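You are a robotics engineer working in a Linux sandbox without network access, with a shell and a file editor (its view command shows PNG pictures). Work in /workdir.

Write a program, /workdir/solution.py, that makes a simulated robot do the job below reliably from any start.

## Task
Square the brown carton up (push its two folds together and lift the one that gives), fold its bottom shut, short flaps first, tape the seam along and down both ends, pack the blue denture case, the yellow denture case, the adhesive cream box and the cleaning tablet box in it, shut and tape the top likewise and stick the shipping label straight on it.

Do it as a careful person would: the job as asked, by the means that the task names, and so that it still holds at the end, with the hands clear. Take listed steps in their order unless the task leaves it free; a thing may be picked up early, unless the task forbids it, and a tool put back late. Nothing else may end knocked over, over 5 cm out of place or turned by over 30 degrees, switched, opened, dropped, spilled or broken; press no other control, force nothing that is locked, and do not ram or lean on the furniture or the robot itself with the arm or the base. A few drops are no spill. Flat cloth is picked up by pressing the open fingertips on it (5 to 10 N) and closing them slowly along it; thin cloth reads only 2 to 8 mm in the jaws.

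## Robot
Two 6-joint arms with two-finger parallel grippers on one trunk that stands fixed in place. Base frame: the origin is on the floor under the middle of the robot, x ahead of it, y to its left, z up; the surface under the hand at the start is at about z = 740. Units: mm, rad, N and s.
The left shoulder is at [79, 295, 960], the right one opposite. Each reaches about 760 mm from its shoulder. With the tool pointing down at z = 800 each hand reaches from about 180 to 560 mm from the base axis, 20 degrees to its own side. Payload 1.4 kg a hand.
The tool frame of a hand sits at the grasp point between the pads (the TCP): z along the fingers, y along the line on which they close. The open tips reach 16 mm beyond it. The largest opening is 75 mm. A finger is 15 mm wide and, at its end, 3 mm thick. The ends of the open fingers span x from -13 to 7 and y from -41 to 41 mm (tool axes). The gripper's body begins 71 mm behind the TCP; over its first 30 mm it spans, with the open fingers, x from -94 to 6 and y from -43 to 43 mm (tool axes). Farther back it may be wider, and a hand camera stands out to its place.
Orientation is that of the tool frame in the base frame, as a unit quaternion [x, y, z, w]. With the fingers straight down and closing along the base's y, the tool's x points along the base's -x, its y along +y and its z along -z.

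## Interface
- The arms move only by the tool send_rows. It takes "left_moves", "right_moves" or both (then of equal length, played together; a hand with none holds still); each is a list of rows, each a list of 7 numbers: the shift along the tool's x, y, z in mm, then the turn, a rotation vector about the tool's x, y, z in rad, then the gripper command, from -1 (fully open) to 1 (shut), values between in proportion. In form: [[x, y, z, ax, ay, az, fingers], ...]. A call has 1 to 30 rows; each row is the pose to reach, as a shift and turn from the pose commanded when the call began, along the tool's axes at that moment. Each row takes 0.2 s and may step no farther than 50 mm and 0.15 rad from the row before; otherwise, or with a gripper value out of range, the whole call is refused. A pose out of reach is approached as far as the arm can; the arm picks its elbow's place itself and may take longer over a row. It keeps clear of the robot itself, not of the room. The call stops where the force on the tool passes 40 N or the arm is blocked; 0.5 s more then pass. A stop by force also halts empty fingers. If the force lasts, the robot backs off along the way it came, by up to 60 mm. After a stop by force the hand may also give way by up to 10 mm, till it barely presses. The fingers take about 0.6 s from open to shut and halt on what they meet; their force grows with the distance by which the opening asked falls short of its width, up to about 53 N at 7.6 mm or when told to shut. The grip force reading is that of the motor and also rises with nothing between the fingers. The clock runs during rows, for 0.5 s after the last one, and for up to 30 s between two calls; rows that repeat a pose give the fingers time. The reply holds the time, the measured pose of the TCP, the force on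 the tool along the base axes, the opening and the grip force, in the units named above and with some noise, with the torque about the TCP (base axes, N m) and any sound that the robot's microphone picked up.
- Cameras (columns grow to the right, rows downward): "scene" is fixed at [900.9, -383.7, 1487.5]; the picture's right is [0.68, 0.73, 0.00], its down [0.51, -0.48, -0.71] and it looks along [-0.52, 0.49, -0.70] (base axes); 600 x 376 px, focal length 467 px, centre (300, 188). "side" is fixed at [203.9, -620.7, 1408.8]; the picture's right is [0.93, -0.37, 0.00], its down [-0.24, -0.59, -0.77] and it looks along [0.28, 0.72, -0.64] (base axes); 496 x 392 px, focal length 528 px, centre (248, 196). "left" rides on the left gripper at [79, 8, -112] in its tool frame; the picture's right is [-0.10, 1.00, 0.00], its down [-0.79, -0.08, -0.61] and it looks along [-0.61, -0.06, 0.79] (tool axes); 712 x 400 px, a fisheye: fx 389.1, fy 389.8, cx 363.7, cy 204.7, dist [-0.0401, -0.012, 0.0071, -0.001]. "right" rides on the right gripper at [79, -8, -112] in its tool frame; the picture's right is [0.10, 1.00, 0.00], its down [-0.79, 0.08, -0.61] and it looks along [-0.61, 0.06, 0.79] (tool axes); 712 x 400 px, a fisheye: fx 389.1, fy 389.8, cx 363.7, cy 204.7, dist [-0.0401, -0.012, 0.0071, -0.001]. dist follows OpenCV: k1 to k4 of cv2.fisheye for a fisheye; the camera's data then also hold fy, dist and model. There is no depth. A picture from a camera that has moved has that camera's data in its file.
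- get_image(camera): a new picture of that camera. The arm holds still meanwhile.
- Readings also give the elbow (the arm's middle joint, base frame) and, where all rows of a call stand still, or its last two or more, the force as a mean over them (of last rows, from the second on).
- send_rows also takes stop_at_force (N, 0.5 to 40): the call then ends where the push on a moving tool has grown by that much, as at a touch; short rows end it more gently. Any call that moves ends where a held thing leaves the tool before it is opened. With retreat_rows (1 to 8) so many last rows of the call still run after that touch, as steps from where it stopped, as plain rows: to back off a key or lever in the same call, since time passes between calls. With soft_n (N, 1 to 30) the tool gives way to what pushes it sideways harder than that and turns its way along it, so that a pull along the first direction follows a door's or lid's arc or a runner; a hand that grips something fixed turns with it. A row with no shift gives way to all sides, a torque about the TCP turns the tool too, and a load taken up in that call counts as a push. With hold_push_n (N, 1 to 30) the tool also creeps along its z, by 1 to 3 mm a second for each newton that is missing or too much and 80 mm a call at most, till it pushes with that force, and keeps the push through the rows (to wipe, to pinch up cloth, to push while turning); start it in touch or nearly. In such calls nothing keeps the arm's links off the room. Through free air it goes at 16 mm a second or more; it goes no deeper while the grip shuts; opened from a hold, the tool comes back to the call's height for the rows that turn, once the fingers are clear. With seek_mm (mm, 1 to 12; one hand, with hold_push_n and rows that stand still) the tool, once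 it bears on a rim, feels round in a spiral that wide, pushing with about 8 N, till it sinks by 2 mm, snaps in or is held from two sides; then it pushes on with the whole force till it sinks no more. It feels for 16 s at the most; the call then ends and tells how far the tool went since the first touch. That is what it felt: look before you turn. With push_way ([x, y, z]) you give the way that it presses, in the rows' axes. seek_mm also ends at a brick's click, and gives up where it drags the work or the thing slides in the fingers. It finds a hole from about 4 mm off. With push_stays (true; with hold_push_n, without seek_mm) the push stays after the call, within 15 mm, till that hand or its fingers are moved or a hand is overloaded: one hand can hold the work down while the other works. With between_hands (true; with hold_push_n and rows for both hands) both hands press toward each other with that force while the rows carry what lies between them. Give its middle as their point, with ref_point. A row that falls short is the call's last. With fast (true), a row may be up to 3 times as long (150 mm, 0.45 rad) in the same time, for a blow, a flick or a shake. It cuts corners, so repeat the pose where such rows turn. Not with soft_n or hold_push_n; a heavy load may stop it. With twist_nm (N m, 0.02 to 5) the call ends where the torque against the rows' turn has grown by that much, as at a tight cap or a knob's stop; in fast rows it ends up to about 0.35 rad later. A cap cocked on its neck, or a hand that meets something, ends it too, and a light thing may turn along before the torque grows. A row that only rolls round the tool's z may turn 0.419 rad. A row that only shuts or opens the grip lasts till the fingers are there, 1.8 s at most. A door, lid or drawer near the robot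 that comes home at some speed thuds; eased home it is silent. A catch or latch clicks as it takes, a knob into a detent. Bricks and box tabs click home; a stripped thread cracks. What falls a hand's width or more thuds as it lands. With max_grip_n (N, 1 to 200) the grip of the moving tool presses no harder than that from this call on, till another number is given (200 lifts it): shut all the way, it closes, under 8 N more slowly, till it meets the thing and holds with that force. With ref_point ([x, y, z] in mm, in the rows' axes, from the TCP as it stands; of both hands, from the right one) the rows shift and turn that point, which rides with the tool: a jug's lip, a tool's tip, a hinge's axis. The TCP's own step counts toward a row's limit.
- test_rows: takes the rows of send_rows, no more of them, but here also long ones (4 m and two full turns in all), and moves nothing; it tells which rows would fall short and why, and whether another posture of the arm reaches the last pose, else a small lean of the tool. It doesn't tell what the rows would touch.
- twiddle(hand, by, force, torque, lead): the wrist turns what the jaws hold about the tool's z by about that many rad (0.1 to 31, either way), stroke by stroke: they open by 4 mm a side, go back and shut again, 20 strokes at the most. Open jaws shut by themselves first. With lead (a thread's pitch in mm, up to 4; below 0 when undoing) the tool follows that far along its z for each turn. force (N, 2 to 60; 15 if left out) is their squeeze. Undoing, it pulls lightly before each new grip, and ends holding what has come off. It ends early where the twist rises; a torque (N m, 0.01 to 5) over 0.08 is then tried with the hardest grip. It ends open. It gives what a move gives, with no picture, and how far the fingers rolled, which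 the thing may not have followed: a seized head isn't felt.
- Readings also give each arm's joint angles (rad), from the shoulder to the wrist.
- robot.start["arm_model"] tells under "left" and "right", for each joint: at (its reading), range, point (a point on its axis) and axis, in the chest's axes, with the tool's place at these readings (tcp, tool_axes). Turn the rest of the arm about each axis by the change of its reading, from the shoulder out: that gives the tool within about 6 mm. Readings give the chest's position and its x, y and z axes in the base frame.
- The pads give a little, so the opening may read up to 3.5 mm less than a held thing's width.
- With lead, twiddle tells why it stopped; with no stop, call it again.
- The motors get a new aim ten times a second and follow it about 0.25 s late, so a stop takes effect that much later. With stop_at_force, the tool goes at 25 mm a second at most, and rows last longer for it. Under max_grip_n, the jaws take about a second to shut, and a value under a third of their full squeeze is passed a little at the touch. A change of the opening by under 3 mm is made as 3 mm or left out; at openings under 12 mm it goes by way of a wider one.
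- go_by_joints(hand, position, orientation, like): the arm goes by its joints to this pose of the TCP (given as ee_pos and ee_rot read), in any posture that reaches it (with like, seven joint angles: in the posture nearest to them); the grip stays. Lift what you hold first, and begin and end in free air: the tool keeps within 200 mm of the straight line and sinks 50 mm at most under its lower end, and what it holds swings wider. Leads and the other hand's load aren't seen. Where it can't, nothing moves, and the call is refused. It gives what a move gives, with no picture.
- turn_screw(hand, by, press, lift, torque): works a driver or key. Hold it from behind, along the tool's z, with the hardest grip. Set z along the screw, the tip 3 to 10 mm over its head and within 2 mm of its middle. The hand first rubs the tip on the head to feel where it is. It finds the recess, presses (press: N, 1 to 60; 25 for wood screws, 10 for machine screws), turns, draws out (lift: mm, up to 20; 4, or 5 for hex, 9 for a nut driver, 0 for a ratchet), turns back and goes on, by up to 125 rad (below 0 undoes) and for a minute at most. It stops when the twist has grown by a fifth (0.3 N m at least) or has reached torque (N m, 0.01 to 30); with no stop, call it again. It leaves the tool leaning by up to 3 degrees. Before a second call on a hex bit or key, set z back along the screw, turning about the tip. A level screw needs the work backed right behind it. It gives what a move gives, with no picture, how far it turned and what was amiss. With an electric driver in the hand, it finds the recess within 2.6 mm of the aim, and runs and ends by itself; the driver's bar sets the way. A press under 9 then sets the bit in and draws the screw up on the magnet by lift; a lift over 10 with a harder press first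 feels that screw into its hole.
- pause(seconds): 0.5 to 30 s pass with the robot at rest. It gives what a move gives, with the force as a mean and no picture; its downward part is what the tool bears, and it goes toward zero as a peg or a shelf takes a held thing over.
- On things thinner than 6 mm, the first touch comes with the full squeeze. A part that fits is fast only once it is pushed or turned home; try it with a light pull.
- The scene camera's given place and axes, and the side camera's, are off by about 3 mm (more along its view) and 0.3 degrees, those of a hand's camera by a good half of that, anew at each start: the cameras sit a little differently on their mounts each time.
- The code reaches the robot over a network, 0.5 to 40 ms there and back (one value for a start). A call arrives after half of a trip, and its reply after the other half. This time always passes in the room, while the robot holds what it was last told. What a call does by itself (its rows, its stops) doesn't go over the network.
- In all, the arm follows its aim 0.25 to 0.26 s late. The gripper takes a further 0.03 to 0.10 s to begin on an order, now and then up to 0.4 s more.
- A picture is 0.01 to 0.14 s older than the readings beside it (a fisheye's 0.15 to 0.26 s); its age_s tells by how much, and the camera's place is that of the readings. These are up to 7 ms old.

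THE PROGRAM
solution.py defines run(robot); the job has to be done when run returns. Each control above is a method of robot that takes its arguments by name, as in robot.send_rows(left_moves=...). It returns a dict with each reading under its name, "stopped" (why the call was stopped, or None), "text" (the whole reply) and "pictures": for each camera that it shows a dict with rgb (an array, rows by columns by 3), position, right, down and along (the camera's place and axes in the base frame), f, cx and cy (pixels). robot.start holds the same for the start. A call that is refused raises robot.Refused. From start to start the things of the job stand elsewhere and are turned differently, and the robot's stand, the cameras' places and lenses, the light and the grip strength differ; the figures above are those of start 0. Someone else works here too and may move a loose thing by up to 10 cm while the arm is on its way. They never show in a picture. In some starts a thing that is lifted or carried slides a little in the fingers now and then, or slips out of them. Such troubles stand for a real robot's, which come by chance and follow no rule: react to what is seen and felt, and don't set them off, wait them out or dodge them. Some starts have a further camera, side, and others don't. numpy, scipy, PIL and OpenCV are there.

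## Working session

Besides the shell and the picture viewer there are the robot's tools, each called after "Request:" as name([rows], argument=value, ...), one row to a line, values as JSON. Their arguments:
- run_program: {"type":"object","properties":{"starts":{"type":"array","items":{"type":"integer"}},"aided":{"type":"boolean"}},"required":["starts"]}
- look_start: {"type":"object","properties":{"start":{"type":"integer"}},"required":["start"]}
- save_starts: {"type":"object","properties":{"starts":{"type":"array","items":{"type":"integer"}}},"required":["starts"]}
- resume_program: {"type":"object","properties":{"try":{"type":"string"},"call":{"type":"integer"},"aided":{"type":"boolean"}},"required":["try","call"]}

Start 0 reads:
time: 0.0
left_ee_pos: [330.2, 219.6, 954.6]
left_ee_rot: [0.001, 1.0, 0.004, 0.003]
left_contact_force: [-0.1, 0.6, 0.1]
left_torque: [0.0, 0.0, 0.02]
left_opening: 74.9
left_grip_force: 0.0
left_joint angles: [0.255, 0.199, 0.0, 1.705, 1.234, 1.58, 0.255]
left_elbow: [129.9, 282.0, 1219.0]
right_ee_pos: [322.4, -80.9, 955.5]
right_ee_rot: [-0.003, 1.0, 0.006, -0.001]
right_contact_force: [0.1, 0.5, 0.1]
right_torque: [-0.02, 0.0, 0.0]
right_opening: 74.9
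right_grip_force: 0.1
right_joint angles: [0.616, 0.401, 0.0, 1.438, 1.297, 1.559, 0.609]
right_elbow: [161.1, -229.0, 1203.0]
chest position: [0.1, -0.0, 960.0]
chest axes: [[1.0, 0.0, 0.0], [0.0, 1.0, 0.0], [0.0, 0.0, 1.0]]
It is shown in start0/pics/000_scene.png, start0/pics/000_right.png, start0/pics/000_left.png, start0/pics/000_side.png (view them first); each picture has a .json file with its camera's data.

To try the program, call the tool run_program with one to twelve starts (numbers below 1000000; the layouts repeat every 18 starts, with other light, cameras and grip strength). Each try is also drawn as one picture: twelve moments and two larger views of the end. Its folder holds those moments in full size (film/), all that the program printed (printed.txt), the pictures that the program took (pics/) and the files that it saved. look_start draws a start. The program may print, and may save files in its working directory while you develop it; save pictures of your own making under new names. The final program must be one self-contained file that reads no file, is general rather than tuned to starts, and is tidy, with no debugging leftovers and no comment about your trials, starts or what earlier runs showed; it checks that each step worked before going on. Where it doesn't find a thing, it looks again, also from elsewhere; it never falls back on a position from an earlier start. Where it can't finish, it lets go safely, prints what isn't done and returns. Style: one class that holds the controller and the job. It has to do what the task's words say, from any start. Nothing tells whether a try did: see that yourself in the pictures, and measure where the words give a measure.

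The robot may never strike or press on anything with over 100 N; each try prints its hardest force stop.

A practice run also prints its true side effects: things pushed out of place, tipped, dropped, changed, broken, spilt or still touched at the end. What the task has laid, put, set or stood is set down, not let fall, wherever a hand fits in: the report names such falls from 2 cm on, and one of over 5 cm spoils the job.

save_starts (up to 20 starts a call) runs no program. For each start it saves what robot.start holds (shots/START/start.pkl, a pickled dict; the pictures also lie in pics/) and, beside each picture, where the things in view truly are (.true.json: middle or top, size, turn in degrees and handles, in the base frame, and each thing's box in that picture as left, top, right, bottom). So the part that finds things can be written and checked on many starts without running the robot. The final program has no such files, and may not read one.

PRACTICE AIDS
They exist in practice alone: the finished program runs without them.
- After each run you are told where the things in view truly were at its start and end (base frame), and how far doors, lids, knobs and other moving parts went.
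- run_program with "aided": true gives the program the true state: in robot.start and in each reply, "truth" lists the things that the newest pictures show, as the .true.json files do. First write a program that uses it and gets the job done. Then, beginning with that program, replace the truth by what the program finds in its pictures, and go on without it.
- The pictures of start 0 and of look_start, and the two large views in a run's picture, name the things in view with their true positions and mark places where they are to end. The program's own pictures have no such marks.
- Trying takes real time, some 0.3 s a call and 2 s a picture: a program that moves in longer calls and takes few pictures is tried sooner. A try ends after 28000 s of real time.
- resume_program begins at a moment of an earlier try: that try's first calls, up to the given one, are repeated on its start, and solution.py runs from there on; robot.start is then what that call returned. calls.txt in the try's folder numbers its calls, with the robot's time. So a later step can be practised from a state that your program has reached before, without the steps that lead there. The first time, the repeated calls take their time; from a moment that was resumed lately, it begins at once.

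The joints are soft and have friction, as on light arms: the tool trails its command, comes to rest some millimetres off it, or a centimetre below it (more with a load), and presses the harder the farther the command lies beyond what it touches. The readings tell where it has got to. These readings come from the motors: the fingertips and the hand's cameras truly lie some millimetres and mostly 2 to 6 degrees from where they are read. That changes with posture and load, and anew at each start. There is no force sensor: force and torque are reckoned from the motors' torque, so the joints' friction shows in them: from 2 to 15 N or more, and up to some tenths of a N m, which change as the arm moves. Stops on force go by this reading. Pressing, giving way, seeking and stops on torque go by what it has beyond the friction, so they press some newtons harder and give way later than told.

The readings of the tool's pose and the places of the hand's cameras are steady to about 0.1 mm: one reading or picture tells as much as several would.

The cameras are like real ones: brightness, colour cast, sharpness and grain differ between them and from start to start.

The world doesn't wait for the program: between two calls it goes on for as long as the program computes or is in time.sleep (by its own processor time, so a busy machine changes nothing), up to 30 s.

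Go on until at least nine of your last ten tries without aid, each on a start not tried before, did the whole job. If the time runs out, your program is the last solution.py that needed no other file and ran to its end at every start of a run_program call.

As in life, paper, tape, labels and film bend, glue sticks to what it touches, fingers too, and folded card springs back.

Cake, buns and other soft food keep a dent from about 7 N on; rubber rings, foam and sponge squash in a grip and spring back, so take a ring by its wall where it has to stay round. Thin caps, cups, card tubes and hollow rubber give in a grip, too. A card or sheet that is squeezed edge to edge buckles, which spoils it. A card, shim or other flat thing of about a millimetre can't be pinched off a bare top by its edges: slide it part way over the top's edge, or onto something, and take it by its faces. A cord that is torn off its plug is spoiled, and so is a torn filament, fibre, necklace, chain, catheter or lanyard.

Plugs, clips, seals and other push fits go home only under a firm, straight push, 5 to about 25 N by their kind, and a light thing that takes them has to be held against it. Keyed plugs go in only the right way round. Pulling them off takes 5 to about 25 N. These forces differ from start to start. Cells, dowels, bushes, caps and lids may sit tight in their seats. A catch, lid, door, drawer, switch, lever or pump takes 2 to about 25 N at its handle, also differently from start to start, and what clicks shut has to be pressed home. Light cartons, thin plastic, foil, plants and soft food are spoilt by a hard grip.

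```bash
cd /workdir; ls -laR . | head -100; nproc; free -g; python3 -c "import numpy, scipy, cv2, PIL; print(numpy.__version__, scipy.__version__, cv2.__version__, PIL.__version__)"; python3 --version
```

```text
.:
total 16
drwxr-xr-x  4 agent agent 4096 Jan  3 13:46 .
drwxr-xr-x 22 root  root  4096 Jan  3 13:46 ..
drwxr-xr-x  2 agent agent 4096 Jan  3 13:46 pics
drwxr-xr-x  3 agent agent 4096 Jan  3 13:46 start0

./pics:
total 8
drwxr-xr-x 2 agent agent 4096 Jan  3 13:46 .
drwxr-xr-x 4 agent agent 4096 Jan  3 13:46 ..

./start0:
total 12
drwxr-xr-x 3 agent agent 4096 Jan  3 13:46 .
drwxr-xr-x 4 agent agent 4096 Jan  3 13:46 ..
drwxr-xr-x 2 agent agent 4096 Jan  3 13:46 pics

./start0/pics:
total 1472
drwxr-xr-x 2 agent agent   4096 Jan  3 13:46 .
drwxr-xr-x 3 agent agent   4096 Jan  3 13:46 ..
-rw-r--r-- 1 agent agent    273 Jan  1  1970 000_left.json
-rw-r--r-- 1 agent agent 383124 Jan  1  1970 000_left.png
-rw-r--r-- 1 agent agent    270 Jan  1  1970 000_right.json
-rw-r--r-- 1 agent agent 404071 Jan  1  1970 000_right.png
-rw-r--r-- 1 agent agent    194 Jan  1  1970 000_scene.json
-rw-r--r-- 1 agent agent 382670 Jan  1  1970 000_scene.png
-rw-r--r-- 1 agent agent    197 Jan  1  1970 000_side.json
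-rw-r--r-- 1 agent agent 307184 Jan  1  1970 000_side.png
2
               total        used        free      shared  buff/cache   available
Mem:               3           0           3           0           0           3
Swap:              0           0           0
2.3.5 1.16.1 4.12.0 12.3.0
Python 3.13.15
```

View /workdir/start0/pics/000_scene.png

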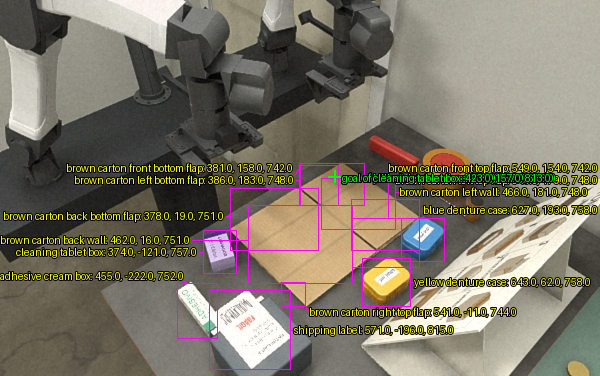

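View /workdir/start0/pics/000_side.png

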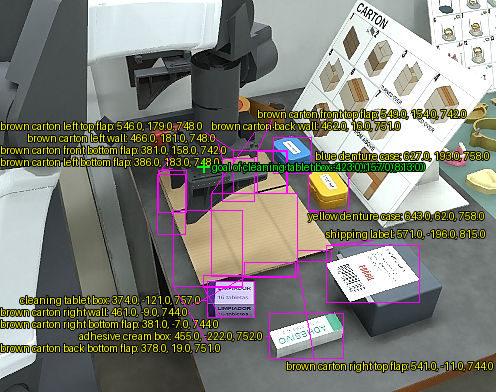

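View /workdir/start0/pics/000_left.png

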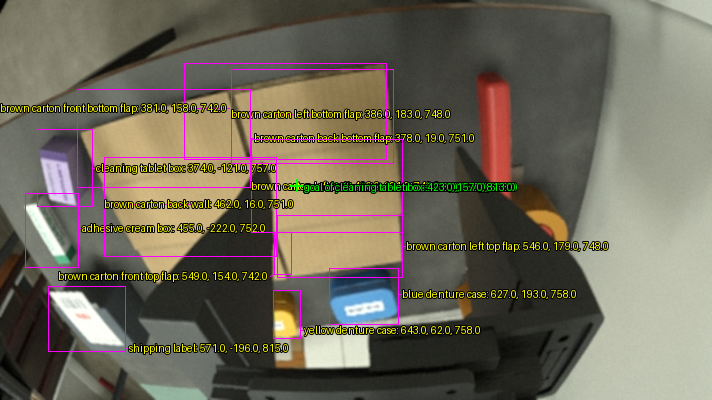

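View /workdir/start0/pics/000_right.png

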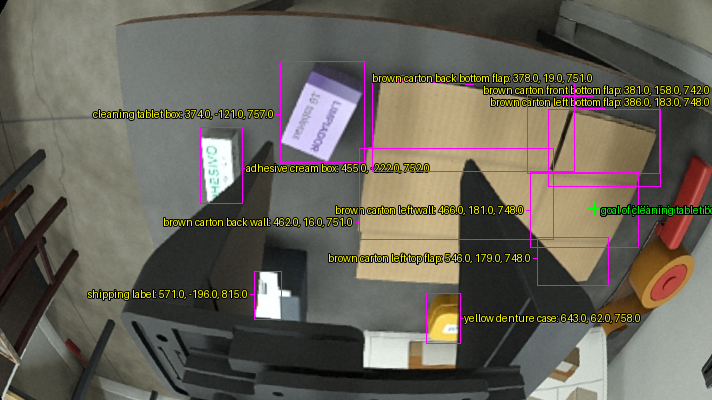

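Request:
save_starts(starts=[0,1,2,3,4,5,6,7,8,9,10,11,12,13,14,15,16,17])

```text
shots/0: start.pkl, pics/000_scene.true.json, pics/000_right.true.json, pics/000_left.true.json, pics/000_side.true.json
shots/1: start.pkl, pics/000_scene.true.json, pics/000_right.true.json, pics/000_left.true.json, pics/000_side.true.json
shots/2: start.pkl, pics/000_scene.true.json, pics/000_right.true.json, pics/000_left.true.json, pics/000_side.true.json
shots/3: start.pkl, pics/000_scene.true.json, pics/000_right.true.json, pics/000_left.true.json, pics/000_side.true.json
shots/4: start.pkl, pics/000_scene.true.json, pics/000_right.true.json, pics/000_left.true.json, pics/000_side.true.json
shots/5: start.pkl, pics/000_scene.true.json, pics/000_right.true.json, pics/000_left.true.json, pics/000_side.true.json
shots/6: start.pkl, pics/000_scene.true.json, pics/000_right.true.json, pics/000_left.true.json, pics/000_side.true.json
shots/7: start.pkl, pics/000_scene.true.json, pics/000_right.true.json, pics/000_left.true.json, pics/000_side.true.json
shots/8: start.pkl, pics/000_scene.true.json, pics/000_right.true.json, pics/000_left.true.json, pics/000_side.true.json
shots/9: start.pkl, pics/000_scene.true.json, pics/000_right.true.json, pics/000_left.true.json, pics/000_side.true.json
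shots/10: start.pkl, pics/000_scene.true.json, pics/000_right.true.json, pics/000_left.true.json, pics/000_side.true.json
shots/11: start.pkl, pics/000_scene.true.json, pics/000_right.true.json, pics/000_left.true.json, pics/000_side.true.json
shots/12: start.pkl, pics/000_scene.true.json, pics/000_right.true.json, pics/000_left.true.json, pics/000_side.true.json
shots/13: start.pkl, pics/000_scene.true.json, pics/000_right.true.json, pics/000_left.true.json, pics/000_side.true.json
shots/14: start.pkl, pics/000_scene.true.json, pics/000_right.true.json, pics/000_left.true.json, pics/000_side.true.json
shots/15: start.pkl, pics/000_scene.true.json, pics/000_right.true.json, pics/000_left.true.json, pics/000_side.true.json
shots/16: start.pkl, pics/000_scene.true.json, pics/000_right.true.json, pics/000_left.true.json, pics/000_side.true.json
shots/17: start.pkl, pics/000_scene.true.json, pics/000_right.true.json, pics/000_left.true.json, pics/000_side.true.json
```

```bash
cd /workdir; cat start0/pics/*.json; ls -R shots | head -40
```

```text
{"position": [250.0, 225.7, 1065.8], "right": [0.0982, 0.9951, 0.0097], "down": [0.7843, -0.0834, 0.6148], "along": [0.6126, -0.0528, -0.7886], "f": 389.1, "cx": 363.7, "cy": 204.7, "fy": 389.8, "dist": [-0.0401, -0.012, 0.0071, -0.001], "model": "fisheye", "age_s": 0.168}{"position": [243.9, -90.7, 1067.2], "right": [-0.1041, 0.9944, 0.014], "down": [0.7883, 0.0738, 0.6109], "along": [0.6065, 0.0746, -0.7916], "f": 389.1, "cx": 363.7, "cy": 204.7, "fy": 389.8, "dist": [-0.0401, -0.012, 0.0071, -0.001], "model": "fisheye", "age_s": 0.23}{"position": [900.9, -383.7, 1487.5], "right": [0.681, 0.7323, 0.0], "down": [0.5137, -0.4777, -0.7126], "along": [-0.5219, 0.4853, -0.7015], "f": 467.4, "cx": 300.0, "cy": 188.0, "age_s": 0.02}{"position":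 [203.9, -620.7, 1408.8], "right": [0.9298, -0.3682, 0.0], "down": [-0.2353, -0.5943, -0.7691], "along": [0.2831, 0.7151, -0.6392], "f": 527.6, "cx": 248.0, "cy": 196.0, "age_s": 0.037}shots:
0
1
10
11
12
13
14
15
16
17
2
3
4
5
6
7
8
9

shots/0:
pics
start.pkl

shots/0/pics:
000_left.json
000_left.png
000_left.true.json
000_right.json
000_right.png
000_right.true.json
000_scene.json
000_scene.png
000_scene.true.json
000_side.json
000_side.png
000_side.true.json

shots/1:
pics
```

```bash
cd /workdir; python3 -c "
import json,pickle,pprint
d=json.load(open('shots/0/pics/000_scene.true.json'))
for t in (d if isinstance(d,list) else d.items()): print(t)
s=pickle.load(open('shots/0/start.pkl','rb'))
for k,v in s.items():
    if k=='pictures':
        for c,p in v.items(): print(c,{a:(b if a!='rgb' else b.shape) for a,b in p.items()})
    else: print(k,v)
"
mkdir -p v; python3 -c "
import cv2
for c in ['scene','side','left','right']:
    im=cv2.imread(f'shots/0/pics/000_{c}.png'); cv2.imwrite(f'v/{c}.png',cv2.resize(im,None,fx=2.5,fy=2.5,interpolation=cv2.INTER_CUBIC))
"
```

```text
('time_s', 0.0)
('things', [{'name': 'blue denture case', 'centre': [627.0, 193.0, 758.0], 'size': [78.0, 58.0, 36.0], 'yaw': 95.0, 'tilt': 0, 'foot_top_z': [740.0, 776.0], 'box': [401, 218, 444, 261]}, {'name': 'brown carton inside', 'top': [423.0, 157.0, 813.0], 'size': [178.0, 128.0], 'yaw': -91.0}, {'name': 'yellow denture case', 'centre': [643.0, 62.0, 758.0], 'size': [78.0, 58.0, 36.0], 'yaw': -94.0, 'tilt': 0, 'foot_top_z': [740.0, 776.0], 'box': [362, 258, 410, 306]}, {'name': 'adhesive cream box', 'centre': [455.0, -222.0, 752.0], 'size': [105.0, 30.0, 24.0], 'yaw': 178.0, 'tilt': 0, 'foot_top_z': [740.0, 764.0], 'box': [177, 283, 217, 338]}, {'name': 'cleaning tablet box', 'centre': [374.0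, -121.0, 757.0], 'size': [70.0, 45.0, 34.0], 'yaw': -22.0, 'tilt': 0, 'foot_top_z': [740.0, 774.0], 'box': [203, 230, 236, 273]}, {'name': 'shipping label', 'centre': [571.0, -196.0, 815.0], 'size': [76.0, 114.0, 0.0], 'yaw': -91.0, 'tilt': 0, 'foot_top_z': [814.0, 816.0], 'box': [209, 290, 290, 369]}, {'name': 'brown carton left bottom flap', 'centre': [386.0, 183.0, 748.0], 'handles': [[358.0, 162.0, 749.0]], 'moves': 'turns', 'axis': [-0.02, -1.0, 0.03], 'pivot': [421.0, 183.0, 748.0], 'now': 0.0, 'shut_open': [90.0, 0.0], 'box': [300, 163, 364, 205]}, {'name': 'brown carton front bottom flap', 'centre': [381.0, 158.0, 742.0], 'handles': [[355.0, 190.0, 742.0]], 'moves': 'turns', 'axis': [0.02, 1.0, 0.0], 'pivot': [417.0, 158.0, 742.0], 'now': 0.0, 'shut_open': [90.0, 0.0], 'box': [299, 165, 338, 205]}, {'name': 'brown carton right bottom flap', 'centre': [381.0, -7.0, 744.0], 'handles': [[354.0, 16.0, 743.0]], 'moves': 'turns', 'axis': [0.02, 1.0, -0.03], 'pivot': [417.0, -8.0, 744.0], 'now': -0.0, 'shut_open': [90.0, 0.0]}, {'name': 'brown carton back bottom flap', 'centre': [378.0, 19.0, 751.0], 'handles': [[350.0, -11.0, 751.0]], 'moves': 'turns', 'axis': [-0.02, -1.0, 0.0], 'pivot': [413.0, 18.0, 751.0], 'now': 0.0, 'shut_open': [90.0, 0.0], 'box': [230, 188, 318, 250]}, {'name': 'brown carton left wall', 'centre': [466.0, 181.0, 748.0], 'moves': 'turns', 'axis': [-1.0, 0.02, 0.0], 'pivot': [464.0, 111.0, 749.0], 'now': 2.0, 'shut_open': [90.0, 0.0], 'box': [321, 178, 395, 229]}, {'name': 'brown carton right wall', 'centre': [461.0, -9.0, 744.0], 'moves': 'turns', 'axis': [-1.0, 0.02, 0.0], 'pivot': [463.0, 61.0, 743.0], 'now': 2.0, 'shut_open': [90.0, 0.0]}, {'name': 'brown carton back wall', 'centre': [462.0, 16.0, 751.0], 'moves': 'turns', 'axis': [-1.0, 0.02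, 0.0], 'pivot': [459.0, -78.0, 749.0], 'now': 178.0, 'shut_open': [90.0, 0.0], 'box': [248, 205, 352, 283]}, {'name': 'brown carton left top flap', 'centre': [546.0, 179.0, 748.0], 'handles': [[573.0, 179.0, 748.0]], 'moves': 'turns', 'axis': [0.02, 1.0, -0.03], 'pivot': [510.0, 180.0, 748.0], 'now': 0.0, 'shut_open': [90.0, 0.0], 'box': [351, 199, 419, 250]}, {'name': 'brown carton right top flap', 'centre': [541.0, -11.0, 744.0], 'handles': [[568.0, -11.0, 744.0]], 'moves': 'turns', 'axis': [-0.02, -1.0, 0.03], 'pivot': [505.0, -10.0, 744.0], 'now': -0.0, 'shut_open': [90.0, 0.0], 'box': [281, 282, 305, 306]}, {'name': 'brown carton front top flap', 'centre': [549.0, 154.0, 742.0], 'handles': [[576.0, 154.0, 742.0]], 'moves': 'turns', 'axis': [-0.02, -1.0, 0.0], 'pivot': [513.0, 155.0, 742.0], 'now': 0.0, 'shut_open': [90.0, 0.0], 'box': [352, 218, 419, 267]}])
stopped None
text time: 0.0
left_ee_pos: [330.2, 219.6, 954.6]
left_ee_rot: [0.001, 1.0, 0.004, 0.003]
left_contact_force: [-0.1, 0.6, 0.1]
left_torque: [0.0, 0.0, 0.02]
left_opening: 74.9
left_grip_force: 0.0
left_joint angles: [0.255, 0.199, 0.0, 1.705, 1.234, 1.58, 0.255]
left_elbow: [129.9, 282.0, 1219.0]
right_ee_pos: [322.4, -80.9, 955.5]
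right_ee_rot: [-0.003, 1.0, 0.006, -0.001]
right_contact_force: [0.1, 0.5, 0.1]
right_torque: [-0.02, 0.0, 0.0]
right_opening: 74.9
right_grip_force: 0.1
right_joint angles: [0.616, 0.401, 0.0, 1.438, 1.297, 1.559, 0.609]
right_elbow: [161.1, -229.0, 1203.0]
chest position: [0.1, -0.0, 960.0]
chest axes: [[1.0, 0.0, 0.0], [0.0, 1.0, 0.0], [0.0, 0.0, 1.0]]
time 0.0
left_ee_pos [330.2, 219.6, 954.6]
left_ee_rot [0.001, 1.0, 0.004, 0.003]
left_contact_force [-0.1, 0.6, 0.1]
left_torque [0.0, 0.0, 0.02]
left_opening 74.9
left_grip_force 0.0
left_joint angles [0.255, 0.199, 0.0, 1.705, 1.234, 1.58, 0.255]
left_elbow [129.9, 282.0, 1219.0]
right_ee_pos [322.4, -80.9, 955.5]
right_ee_rot [-0.003, 1.0, 0.006, -0.001]
right_contact_force [0.1, 0.5, 0.1]
right_torque [-0.02, 0.0, 0.0]
right_opening 74.9
right_grip_force 0.1
right_joint angles [0.616, 0.401, 0.0, 1.438, 1.297, 1.559, 0.609]
right_elbow [161.1, -229.0, 1203.0]
chest position [0.1, -0.0, 960.0]
chest axes [[1.0, 0.0, 0.0], [0.0, 1.0, 0.0], [0.0, 0.0, 1.0]]
scene {'position': array([ 900.9, -383.7, 1487.5]), 'right': array([0.681 , 0.7323, 0.    ]), 'down': array([ 0.5137, -0.4777, -0.7126]), 'along': array([-0.5219,  0.4853, -0.7015]), 'f': 467.4, 'cx': 300.0, 'cy': 188.0, 'age_s': 0.02, 'rgb': (376, 600, 3)}
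right {'position': array([ 243.9,  -90.7, 1067.2]), 'right': array([-0.1041,  0.9944,  0.014 ]), 'down': array([0.7883, 0.0738, 0.6109]), 'along': array([ 0.6065,  0.0746, -0.7916]), 'f': 389.1, 'cx': 363.7, 'cy': 204.7, 'fy': 389.8, 'dist': array([-0.0401, -0.012 ,  0.0071, -0.001 ]), 'model': 'fisheye', 'age_s': 0.23, 'rgb': (400, 712, 3)}
left {'position': array([ 250. ,  225.7, 1065.8]), 'right': array([0.0982, 0.9951, 0.0097]), 'down': array([ 0.7843, -0.0834,  0.6148]), 'along': array([ 0.6126, -0.0528, -0.7886]), 'f': 389.1, 'cx': 363.7, 'cy': 204.7, 'fy': 389.8, 'dist': array([-0.0401, -0.012 ,  0.0071, -0.001 ]), 'model': 'fisheye', 'age_s': 0.168, 'rgb': (400, 712, 3)}
side {'position': array([ 203.9, -620.7, 1408.8]), 'right': array([ 0.9298, -0.3682,  0.    ]), 'down': array([-0.2353, -0.5943, -0.7691]), 'along': array([ 0.2831,  0.7151, -0.6392]), 'f': 527.6, 'cx': 248.0, 'cy': 196.0, 'age_s': 0.037, 'rgb': (392, 496, 3)}
arm_model {'left': {'at': [0.25552, 0.19967, 0.0, 1.70466, 1.2343, 1.57987, 0.25412], 'range': [[-2.58309, 3.01942], [-1.53589, 2.05949], [0.0, 0.0], [0.03491, 3.05433], [-1.53589, 1.53589], [0.03491, 3.10669], [-2.05949, 2.05949]], 'point': [[60.0, 300.0, -40.9], [79.3, 294.9, 0.0], [79.3, 294.9, 0.0], [130.0, 281.7, 258.8], [373.0, 218.2, 235.2], [411.4, 208.2, 161.4], [373.4, 218.5, 125.9]], 'axis': [[0.0, 0.0, -1.0], [0.2527, 0.9675, 0.0], [0.0, 0.0, 0.0], [0.2527, 0.9675, 0.0], [0.2527, 0.9675, 0.0], [0.9675, -0.2527, 0.003], [-0.0052, -0.0081, 1.0]], 'slides': [False, False, False, False, False, False, False], 'tcp': [330.1, 219.6, -5.3], 'tool_axes': [[-1.0, 0.0014, -0.0052], [0.0013, 1.0, 0.0081], [0.0052, 0.0081, -1.0]]}, 'right': {'at': [0.6161, 0.4023, 0.0, 1.4378, 1.29608, 1.55928, 0.60982], 'range': [[-2.58309, 3.01942], [-1.53589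, 2.05949], [0.0, 0.0], [0.03491, 3.05433], [-1.53589, 1.53589], [0.03491, 3.10669], [-2.05949, 2.05949]], 'point': [[60.0, -300.0, -40.9], [76.3, -288.4, 0.0], [76.3, -288.4, 0.0], [160.7, -228.7, 242.9], [366.4, -83.0, 235.6], [399.0, -60.0, 161.8], [366.7, -82.4, 126.3]], 'axis': [[0.0, 0.0, 1.0], [-0.5778, 0.8162, 0.0], [0.0, 0.0, 0.0], [-0.5778, 0.8162, 0.0], [-0.5778, 0.8162, 0.0], [-0.8162, -0.5778, -0.0054], [-0.0023, 0.0125, -0.9999]], 'slides': [False, False, False, False, False, False, False], 'tcp': [322.4, -81.0, -4.6], 'tool_axes': [[-1.0, -0.0062, 0.0022], [-0.0062, 0.9999, 0.0125], [-0.0023, 0.0125, -0.9999]]}}
```

View /workdir/v/scene.png

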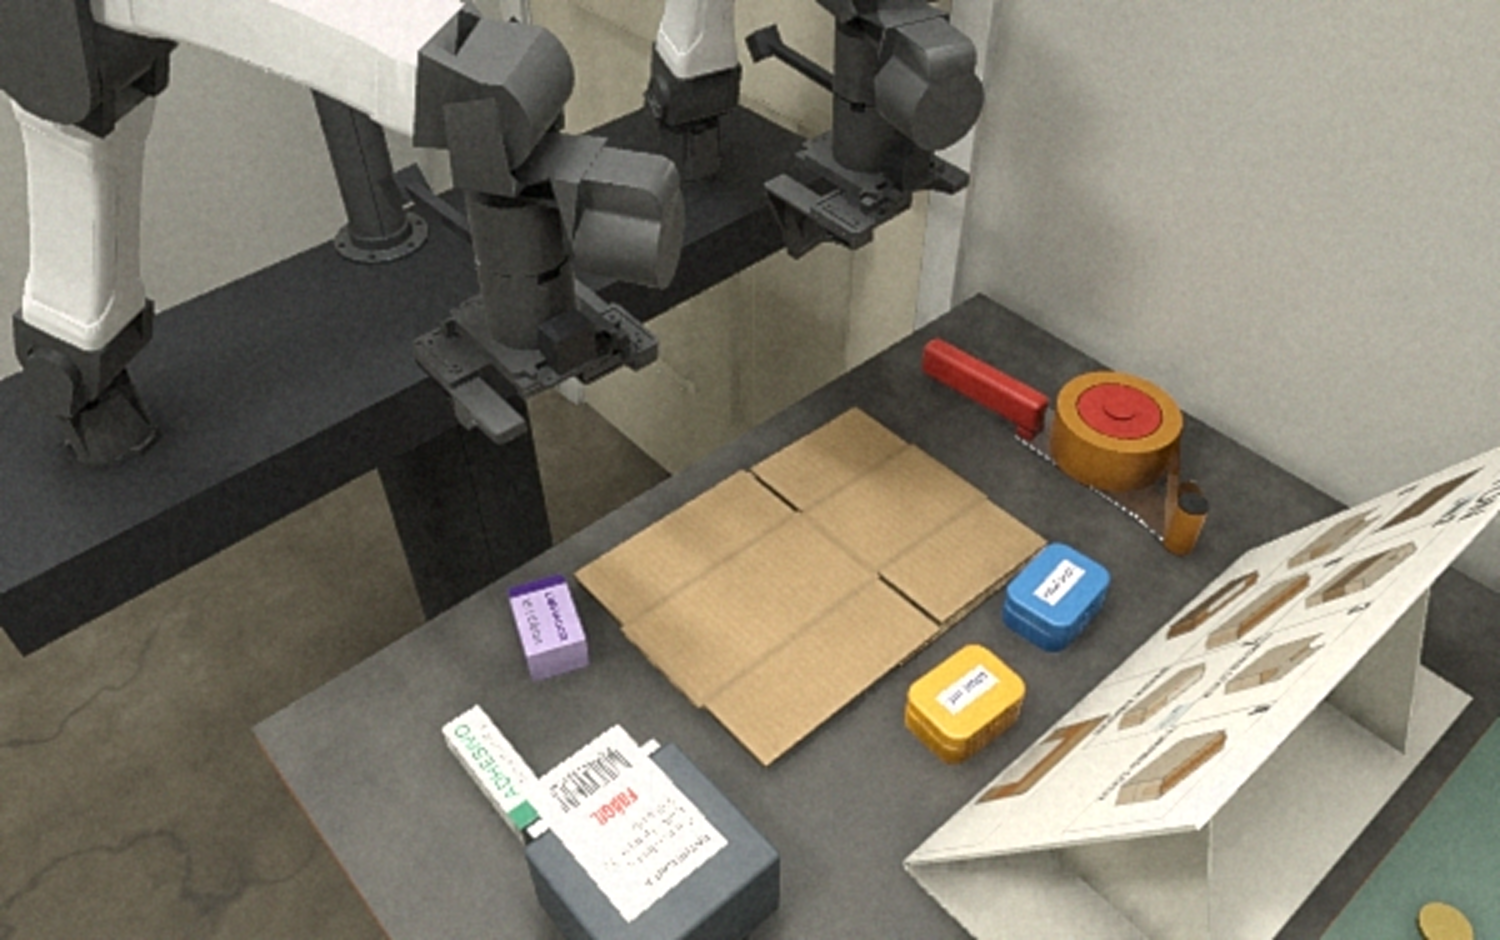

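View /workdir/v/side.png

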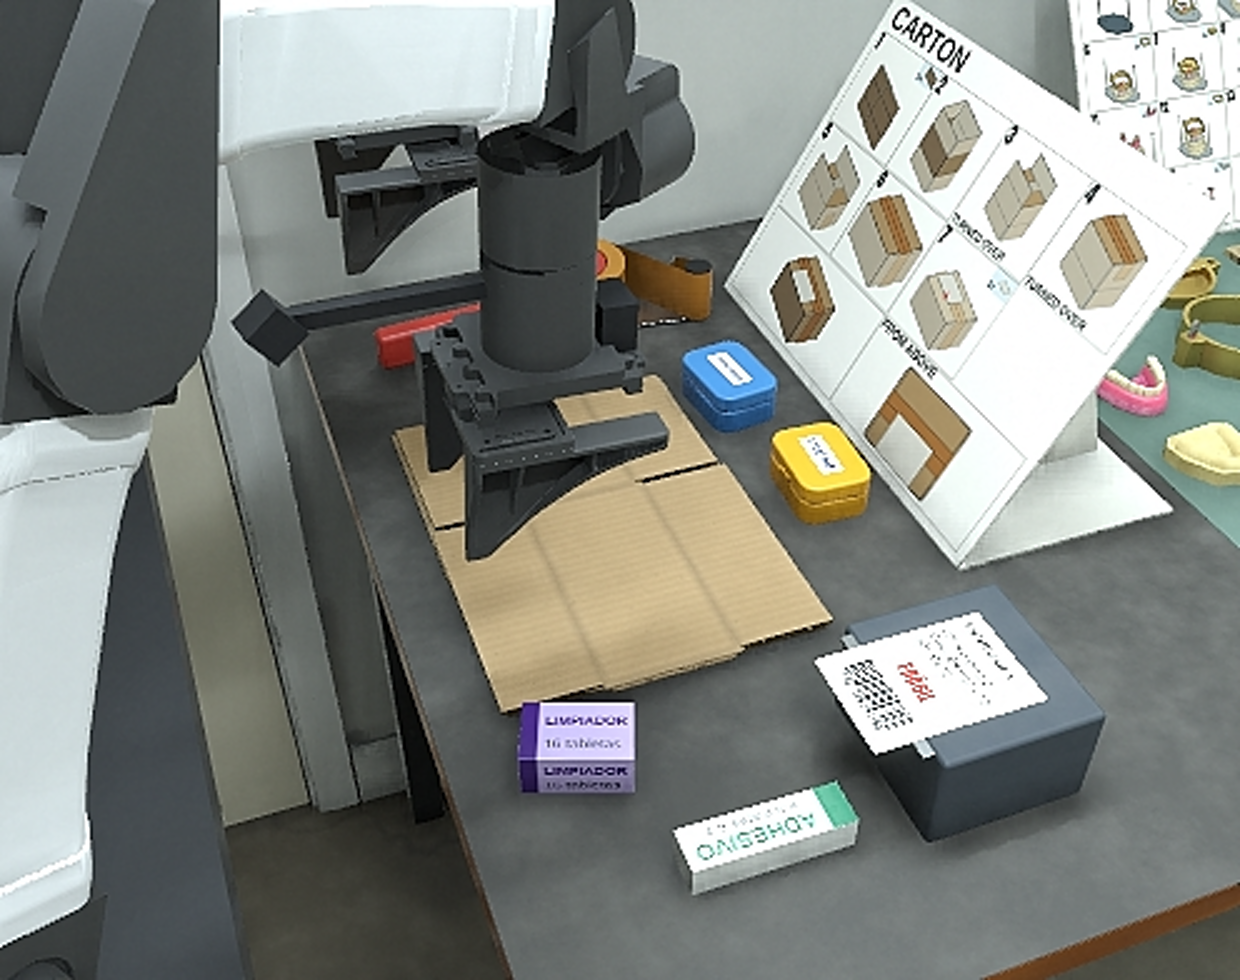

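```bash
cd /workdir; python3 -c "
import cv2, numpy as np
for g in range(2):
    ims=[]
    for s in range(g*9,g*9+9):
        im=cv2.imread(f'shots/{s}/pics/000_scene.png'); cv2.putText(im,str(s),(10,30),0,1,(0,0,255),2); ims.append(im)
    cv2.imwrite(f'v/all{g}.png',np.vstack([np.hstack(ims[i*3:i*3+3]) for i in range(3)]))
"
python3 -c "
import json,glob
for s in range(18):
    T={}
    for f in glob.glob(f'shots/{s}/pics/*.true.json'):
        for t in json.load(open(f))['things']: T[t['name']]=t
    print('---',s, len(T))
    for n,t in T.items():
        if 'flap' in n and s>1: continue
        print('  ',n,{k:v for k,v in t.items() if k in('centre','top','size','yaw','pivot','now','axis')})
" | head -150
```

```text
--- 0 16
   blue denture case {'centre': [627.0, 193.0, 758.0], 'size': [78.0, 58.0, 36.0], 'yaw': 95.0}
   brown carton inside {'top': [423.0, 157.0, 813.0], 'size': [178.0, 128.0], 'yaw': -91.0}
   yellow denture case {'centre': [643.0, 62.0, 758.0], 'size': [78.0, 58.0, 36.0], 'yaw': -94.0}
   adhesive cream box {'centre': [455.0, -222.0, 752.0], 'size': [105.0, 30.0, 24.0], 'yaw': 178.0}
   cleaning tablet box {'centre': [374.0, -121.0, 757.0], 'size': [70.0, 45.0, 34.0], 'yaw': -22.0}
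   shipping label {'centre': [571.0, -196.0, 815.0], 'size': [76.0, 114.0, 0.0], 'yaw': -91.0}
   brown carton left bottom flap {'centre': [386.0, 183.0, 748.0], 'axis': [-0.02, -1.0, 0.03], 'pivot': [421.0, 183.0, 748.0], 'now': 0.0}
   brown carton front bottom flap {'centre': [381.0, 158.0, 742.0], 'axis': [0.02, 1.0, 0.0], 'pivot': [417.0, 158.0, 742.0], 'now': 0.0}
   brown carton right bottom flap {'centre': [381.0, -7.0, 744.0], 'axis': [0.02, 1.0, -0.03], 'pivot': [417.0, -8.0, 744.0], 'now': -0.0}
   brown carton back bottom flap {'centre': [378.0, 19.0, 751.0], 'axis': [-0.02, -1.0, 0.0], 'pivot': [413.0, 18.0, 751.0], 'now': 0.0}
   brown carton left wall {'centre': [466.0, 181.0, 748.0], 'axis': [-1.0, 0.02, 0.0], 'pivot': [464.0, 111.0, 749.0], 'now': 2.0}
   brown carton right wall {'centre': [461.0, -9.0, 744.0], 'axis': [-1.0, 0.02, 0.0], 'pivot': [463.0, 61.0, 743.0], 'now': 2.0}
   brown carton back wall {'centre': [462.0, 16.0, 751.0], 'axis': [-1.0, 0.02, 0.0], 'pivot': [459.0, -78.0, 749.0], 'now': 178.0}
   brown carton left top flap {'centre': [546.0, 179.0, 748.0], 'axis': [0.02, 1.0, -0.03], 'pivot': [510.0, 180.0, 748.0], 'now': 0.0}
   brown carton right top flap {'centre': [541.0, -11.0, 744.0], 'axis': [-0.02, -1.0, 0.03], 'pivot': [505.0, -10.0, 744.0], 'now': -0.0}
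   brown carton front top flap {'centre': [549.0, 154.0, 742.0], 'axis': [-0.02, -1.0, 0.0], 'pivot': [513.0, 155.0, 742.0], 'now': 0.0}
--- 1 16
   blue denture case {'centre': [654.0, 243.0, 758.0], 'size': [78.0, 58.0, 36.0], 'yaw': -100.0}
   brown carton inside {'top': [388.0, 163.0, 813.0], 'size': [178.0, 128.0], 'yaw': -74.0}
   yellow denture case {'centre': [638.0, 110.0, 758.0], 'size': [78.0, 58.0, 36.0], 'yaw': -86.0}
   adhesive cream box {'centre': [358.0, -191.0, 752.0], 'size': [105.0, 30.0, 24.0], 'yaw': -176.0}
   cleaning tablet box {'centre': [685.0, -70.0, 757.0], 'size': [70.0, 45.0, 34.0], 'yaw': 149.0}
   shipping label {'centre': [636.0, -207.0, 815.0], 'size': [76.0, 114.0, 0.0], 'yaw': -104.0}
   brown carton left bottom flap {'centre': [344.0, 177.0, 748.0], 'axis': [0.27, -0.96, 0.03], 'pivot': [379.0, 187.0, 748.0], 'now': 0.0}
   brown carton front bottom flap {'centre': [348.0, 152.0, 742.0], 'axis': [-0.27, 0.96, 0.0], 'pivot': [382.0, 161.0, 742.0], 'now': 0.0}
   brown carton left wall {'centre': [421.0, 199.0, 748.0], 'axis': [-0.96, -0.27, 0.0], 'pivot': [440.0, 131.0, 749.0], 'now': 2.0}
   brown carton left top flap {'centre': [498.0, 220.0, 748.0], 'axis': [-0.27, 0.96, -0.03], 'pivot': [464.0, 211.0, 748.0], 'now': 0.0}
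   brown carton front top flap {'centre': [509.0, 197.0, 742.0], 'axis': [0.27, -0.96, 0.0], 'pivot': [475.0, 188.0, 742.0], 'now': 0.0}
   brown carton back bottom flap {'centre': [385.0, 17.0, 751.0], 'axis': [0.27, -0.96, 0.0], 'pivot': [420.0, 27.0, 751.0], 'now': 0.0}
   brown carton back wall {'centre': [466.0, 40.0, 751.0], 'axis': [-0.96, -0.27, 0.0], 'pivot': [492.0, -52.0, 749.0], 'now': 178.0}
   brown carton right bottom flap {'centre': [396.0, -6.0, 744.0], 'axis': [-0.27, 0.96, -0.03], 'pivot': [430.0, 4.0, 744.0], 'now': -0.0}
   brown carton right wall {'centre': [473.0, 15.0, 744.0], 'axis': [-0.96, -0.27, 0.0], 'pivot': [454.0, 83.0, 743.0], 'now': 2.0}
   brown carton back top flap {'centre': [547.0, 63.0, 751.0], 'axis': [-0.27, 0.96, 0.0], 'pivot': [513.0, 53.0, 751.0], 'now': 0.0}
--- 2 16
   blue denture case {'centre': [592.0, 206.0, 758.0], 'size': [78.0, 58.0, 36.0], 'yaw': -112.0}
   brown carton inside {'top': [325.0, 122.0, 813.0], 'size': [178.0, 128.0], 'yaw': -102.0}
   yellow denture case {'centre': [577.0, 57.0, 758.0], 'size': [78.0, 58.0, 36.0], 'yaw': -8.0}
   adhesive cream box {'centre': [374.0, -207.0, 752.0], 'size': [105.0, 30.0, 24.0], 'yaw': 148.0}
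   cleaning tablet box {'centre': [511.0, -46.0, 757.0], 'size': [70.0, 45.0, 34.0], 'yaw': -92.0}
   shipping label {'centre': [535.0, -207.0, 815.0], 'size': [76.0, 114.0, 0.0], 'yaw': -126.0}
   brown carton back wall {'centre': [337.0, -24.0, 751.0], 'axis': [-0.98, 0.2, 0.0], 'pivot': [318.0, -117.0, 749.0], 'now': 178.0}
   brown carton right wall {'centre': [332.0, -48.0, 744.0], 'axis': [-0.98, 0.2, 0.0], 'pivot': [346.0, 20.0, 743.0], 'now': 2.0}
   brown carton left wall {'centre': [371.0, 138.0, 748.0], 'axis': [-0.98, 0.2, 0.0], 'pivot': [357.0, 69.0, 749.0], 'now': 2.0}
--- 3 16
   blue denture case {'centre': [545.0, 272.0, 758.0], 'size': [78.0, 58.0, 36.0], 'yaw': -75.0}
   brown carton inside {'top': [306.0, 206.0, 813.0], 'size': [178.0, 128.0], 'yaw': -76.0}
   yellow denture case {'centre': [557.0, 115.0, 758.0], 'size': [78.0, 58.0, 36.0], 'yaw': -71.0}
   adhesive cream box {'centre': [379.0, -65.0, 752.0], 'size': [105.0, 30.0, 24.0], 'yaw': 47.0}
   cleaning tablet box {'centre': [660.0, -66.0, 757.0], 'size': [70.0, 45.0, 34.0], 'yaw': 113.0}
   shipping label {'centre': [522.0, -109.0, 815.0], 'size': [76.0, 114.0, 0.0], 'yaw': -85.0}
   brown carton left wall {'centre': [340.0, 241.0, 748.0], 'axis': [-0.97, -0.24, 0.0], 'pivot': [357.0, 173.0, 749.0], 'now': 2.0}
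   brown carton back wall {'centre': [381.0, 81.0, 751.0], 'axis': [-0.97, -0.24, 0.0], 'pivot': [404.0, -11.0, 749.0], 'now': 178.0}
   red tape gun {'centre': [420.0, 433.0, 769.0], 'size': [307.0, 125.0, 58.0], 'yaw': 4.0}
   brown carton right wall {'centre': [387.0, 56.0, 744.0], 'axis': [-0.97, -0.24, 0.0], 'pivot': [370.0, 124.0, 743.0], 'now': 2.0}
--- 4 16
   blue denture case {'centre': [664.0, 164.0, 758.0], 'size': [78.0, 58.0, 36.0], 'yaw': -92.0}
   brown carton inside {'top': [444.0, 134.0, 813.0], 'size': [178.0, 128.0], 'yaw': -96.0}
   yellow denture case {'centre': [639.0, -38.0, 758.0], 'size': [78.0, 58.0, 36.0], 'yaw': 8.0}
   adhesive cream box {'centre': [388.0, -142.0, 752.0], 'size': [105.0, 30.0, 24.0], 'yaw': 152.0}
   cleaning tablet box {'centre': [672.0, -154.0, 757.0], 'size': [70.0, 45.0, 34.0], 'yaw': 167.0}
   shipping label {'centre': [536.0, -253.0, 815.0], 'size': [76.0, 114.0, 0.0], 'yaw': -99.0}
   brown carton left wall {'centre': [488.0, 155.0, 748.0], 'axis': [-1.0, 0.1, 0.0], 'pivot': [482.0, 85.0, 749.0], 'now': 2.0}
   door lever {'centre': [161.0, 495.0, 1021.0], 'axis': [-0.06, -1.0, 0.0], 'pivot': [199.0, 473.0, 1020.0], 'now': -0.0}
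   brown carton back wall {'centre': [473.0, -9.0, 751.0], 'axis': [-1.0, 0.1, 0.0], 'pivot': [463.0, -104.0, 749.0], 'now': 178.0}
   brown carton right wall {'centre': [470.0, -34.0, 744.0], 'axis': [-1.0, 0.1, 0.0], 'pivot': [477.0, 36.0, 743.0], 'now': 2.0}
--- 5 16
   blue denture case {'centre': [568.0, 219.0, 758.0], 'size': [78.0, 58.0, 36.0], 'yaw': -82.0}
   brown carton inside {'top': [348.0, 178.0, 813.0], 'size': [178.0, 128.0], 'yaw': -86.0}
   yellow denture case {'centre': [569.0, 84.0, 758.0], 'size': [78.0, 58.0, 36.0], 'yaw': 11.0}
   adhesive cream box {'centre': [366.0, -171.0, 752.0], 'size': [105.0, 30.0, 24.0], 'yaw': 144.0}
   cleaning tablet box {'centre': [573.0, -31.0, 757.0], 'size': [70.0, 45.0, 34.0], 'yaw': -102.0}
   shipping label {'centre': [530.0, -160.0, 815.0], 'size': [76.0, 114.0, 0.0], 'yaw': -86.0}
   brown carton left wall {'centre': [388.0, 206.0, 748.0], 'axis': [-1.0, -0.07, 0.0], 'pivot': [393.0, 136.0, 749.0], 'now': 2.0}
   brown carton back wall {'centre': [400.0, 41.0, 751.0], 'axis': [-1.0, -0.07, 0.0], 'pivot': [407.0, -54.0, 749.0], 'now': 178.0}
   red tape gun {'centre': [418.0, 395.0, 769.0], 'size': [307.0, 125.0, 58.0], 'yaw': 9.0}
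   brown carton right wall {'centre': [402.0, 16.0, 744.0], 'axis': [-1.0, -0.07, 0.0], 'pivot': [397.0, 86.0, 743.0], 'now': 2.0}
--- 6 16
   blue denture case {'centre': [552.0, 335.0, 758.0], 'size': [78.0, 58.0, 36.0], 'yaw': -96.0}
   brown carton inside {'top': [327.0, 265.0, 813.0], 'size': [178.0, 128.0], 'yaw': -93.0}
   yellow denture case {'centre': [540.0, 86.0, 758.0], 'size': [78.0, 58.0, 36.0], 'yaw': -99.0}
   adhesive cream box {'centre': [329.0, -118.0, 752.0], 'size': [105.0, 30.0, 24.0], 'yaw': 128.0}
   cleaning tablet box {'centre': [440.0, -116.0, 757.0], 'size': [70.0, 45.0, 34.0], 'yaw': -7.0}
   shipping label {'centre': [540.0, -62.0, 815.0], 'size': [76.0, 114.0, 0.0], 'yaw': -80.0}
   brown carton left wall {'centre': [370.0, 288.0, 748.0], 'axis': [-1.0, 0.06, 0.0], 'pivot': [366.0, 218.0, 749.0], 'now': 2.0}
   brown carton back wall {'centre': [360.0, 123.0, 751.0], 'axis': [-1.0, 0.06, 0.0], 'pivot': [355.0, 28.0, 749.0], 'now': 178.0}
   brown carton right wall {'centre': [359.0, 98.0, 744.0], 'axis': [-1.0, 0.06, 0.0], 'pivot': [363.0, 168.0, 743.0], 'now': 2.0}
--- 7 16
   blue denture case {'centre': [660.0, 177.0, 758.0], 'size': [78.0, 58.0, 36.0], 'yaw': 103.0}
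   brown carton inside {'top': [397.0, 88.0, 813.0], 'size': [178.0, 128.0], 'yaw': -77.0}
   yellow denture case {'centre': [657.0, -69.0, 758.0], 'size': [78.0, 58.0, 36.0], 'yaw': -80.0}
   adhesive cream box {'centre': [512.0, -220.0, 752.0], 'size': [105.0, 30.0, 24.0], 'yaw': -176.0}
   cleaning tablet box {'centre': [394.0, -278.0, 757.0], 'size': [70.0, 45.0, 34.0], 'yaw': -178.0}
   shipping label {'centre': [666.0, -229.0, 815.0], 'size': [76.0, 114.0, 0.0], 'yaw': -113.0}
   brown carton left wall {'centre': [432.0, 122.0, 748.0], 'axis': [-0.97, -0.23, 0.0], 'pivot': [448.0, 53.0, 749.0], 'now': 2.0}
   brown carton back wall {'centre': [470.0, -39.0, 751.0], 'axis': [-0.97, -0.23, 0.0], 'pivot': [492.0, -132.0, 749.0], 'now': 178.0}
   door lever {'centre': [148.0, 471.0, 1021.0], 'axis': [-0.05, -1.0, 0.0], 'pivot': [186.0, 449.0, 1020.0], 'now': -0.0}
--- 8 16
   blue denture case {'centre': [607.0, 265.0, 758.0], 'size': [78.0, 58.0, 36.0], 'yaw': -104.0}
   brown carton inside {'top': [358.0, 228.0, 813.0], 'size': [178.0, 128.0], 'yaw': -87.0}
   yellow denture case {'centre': [599.0, 162.0, 758.0], 'size': [78.0, 58.0, 36.0], 'yaw': -87.0}
   adhesive cream box {'centre': [420.0, -134.0, 752.0], 'size': [105.0, 30.0, 24.0], 'yaw': -11.0}
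   cleaning tablet box {'centre': [599.0, 31.0, 757.0], 'size': [70.0, 45.0, 34.0], 'yaw': -82.0}
   shipping label {'centre': [543.0, -112.0, 815.0], 'size': [76.0, 114.0, 0.0], 'yaw': -110.0}
   brown carton left wall {'centre': [399.0, 255.0, 748.0], 'axis': [-1.0, -0.05, 0.0], 'pivot': [402.0, 185.0, 749.0], 'now': 2.0}
   brown carton back wall {'centre': [407.0, 90.0, 751.0], 'axis': [-1.0, -0.05, 0.0], 'pivot': [411.0, -4.0, 749.0], 'now': 178.0}
   brown carton right wall {'centre': [408.0, 65.0, 744.0], 'axis': [-1.0, -0.05, 0.0], 'pivot': [405.0, 135.0, 743.0], 'now': 2.0}
--- 9 16
   blue denture case {'centre': [650.0, 214.0, 758.0], 'size': [78.0, 58.0, 36.0], 'yaw': 112.0}
   brown carton inside {'top': [440.0, 152.0, 813.0], 'size': [178.0, 128.0], 'yaw': -89.0}
   yellow denture case {'centre': [664.0, 67.0, 758.0], 'size': [78.0, 58.0, 36.0], 'yaw': -92.0}
   adhesive cream box {'centre': [473.0, -258.0, 752.0], 'size': [105.0, 30.0, 24.0], 'yaw': 24.0}
   cleaning tablet box {'centre': [667.0, -18.0, 757.0], 'size': [70.0, 45.0, 34.0], 'yaw': -179.0}
   shipping label {'centre': [604.0, -194.0, 815.0], 'size': [76.0, 114.0, 0.0], 'yaw': -89.0}
   brown carton left wall {'centre': [481.0, 178.0, 748.0], 'axis': [-1.0, -0.02, 0.0], 'pivot': [483.0, 108.0, 749.0], 'now': 2.0}
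   door lever {'centre': [118.0, 503.0, 1021.0], 'axis': [0.02, -1.0, 0.0], 'pivot': [158.0, 484.0, 1020.0], 'now': -0.0}
   brown carton back wall {'centre': [485.0, 13.0, 751.0], 'axis': [-1.0, -0.02, 0.0], 'pivot': [487.0, -82.0, 749.0], 'now': 178.0}
   brown carton right wall {'centre': [485.0, -12.0, 744.0], 'axis': [-1.0, -0.02, 0.0], 'pivot': [484.0, 58.0, 743.0], 'now': 2.0}
--- 10 16
   blue denture case {'centre': [578.0, 234.0, 758.0], 'size': [78.0, 58.0, 36.0], 'yaw': 177.0}
   brown carton inside {'top': [367.0, 99.0, 813.0], 'size': [178.0, 128.0], 'yaw': -88.0}
   yellow denture case {'centre': [598.0, 108.0, 758.0], 'size': [78.0, 58.0, 36.0], 'yaw': -109.0}
   adhesive cream box {'centre': [437.0, -239.0, 752.0], 'size': [105.0, 30.0, 24.0], 'yaw': -120.0}
   cleaning tablet box {'centre': [575.0, -42.0, 757.0], 'size': [70.0, 45.0, 34.0], 'yaw': -79.0}
   shipping label {'centre': [558.0, -181.0, 815.0], 'size': [76.0, 114.0, 0.0], 'yaw': -111.0}
   brown carton left wall {'centre': [408.0, 126.0, 748.0], 'axis': [-1.0, -0.04, 0.0], 'pivot': [411.0, 56.0, 749.0], 'now': 2.0}
   brown carton back wall {'centre': [414.0, -39.0, 751.0], 'axis': [-1.0, -0.04, 0.0], 'pivot': [418.0, -134.0, 749.0], 'now': 178.0}
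   red tape gun {'centre': [468.0, 367.0, 769.0], 'size': [307.0, 125.0, 58.0], 'yaw': 14.0}
   brown carton right wall {'centre': [415.0, -65.0, 744.0], 'axis': [-1.0, -0.04, 0.0], 'pivot': [413.0, 6.0, 743.0], 'now': 2.0}
--- 11 16
   blue denture case {'centre': [625.0, 256.0, 758.0], 'size': [78.0, 58.0, 36.0], 'yaw': -80.0}
   brown carton inside {'top': [406.0, 208.0, 813.0], 'size': [178.0, 128.0], 'yaw': -84.0}
   yellow denture case {'centre': [636.0, 142.0, 758.0], 'size': [78.0, 58.0, 36.0], 'yaw': -87.0}
   adhesive cream box {'centre': [417.0, -96.0, 752.0], 'size': [105.0, 30.0, 24.0], 'yaw': 42.0}
   cleaning tablet box {'centre': [620.0, 37.0, 757.0], 'size': [70.0, 45.0, 34.0], 'yaw': -95.0}
   shipping label {'centre': [598.0, -124.0, 815.0], 'size': [76.0, 114.0, 0.0], 'yaw': -84.0}
   brown carton left wall {'centre': [446.0, 238.0, 748.0], 'axis': [-0.99, -0.1, 0.0], 'pivot': [453.0, 168.0, 749.0], 'now': 2.0}
   red tape gun {'centre': [470.0, 428.0, 769.0], 'size': [307.0, 125.0, 58.0], 'yaw': 11.0}
   brown carton back wall {'centre': [463.0, 74.0, 751.0], 'axis': [-0.99, -0.1, 0.0], 'pivot': [472.0, -21.0, 749.0], 'now': 178.0}
   brown carton right wall {'centre': [465.0, 48.0, 744.0], 'axis': [-0.99, -0.1, 0.0], 'pivot': [458.0, 118.0, 743.0], 'now': 2.0}
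--- 12 16
   brown carton {'centre': [288.0, 381.0, 742.0], 'size': [190.0, 96.0, 4.0], 'yaw': -59.0}
   blue denture case {'centre': [419.0, 524.0, 758.0], 'size': [78.0, 58.0, 36.0], 'yaw': -60.0}
   brown carton inside {'top': [252.0, 359.0, 813.0], 'size': [178.0, 128.0], 'yaw': -59.0}
   yellow denture case {'centre': [497.0, 419.0, 758.0], 'size': [78.0, 58.0, 36.0], 'yaw': -50.0}
   adhesive cream box {'centre': [444.0, 98.0, 752.0], 'size': [105.0, 30.0, 24.0], 'yaw': -81.0}
   cleaning tablet box {'centre': [572.0, 327.0, 757.0], 'size': [70.0, 45.0, 34.0], 'yaw': 71.0}
   shipping label {'centre': [563.0, 124.0, 815.0], 'size': [76.0, 114.0, 0.0], 'yaw': -70.0}
   red tape gun {'centre': [197.0, 561.0, 769.0], 'size': [307.0, 125.0, 58.0], 'yaw': 45.0}
   brown carton left wall {'centre': [275.0, 402.0, 748.0], 'axis': [-0.85, -0.52, 0.0], 'pivot': [311.0, 342.0, 749.0], 'now': 2.0}Exception ignored on flushing sys.stdout:
BrokenPipeError: [Errno 32] Broken pipe
```

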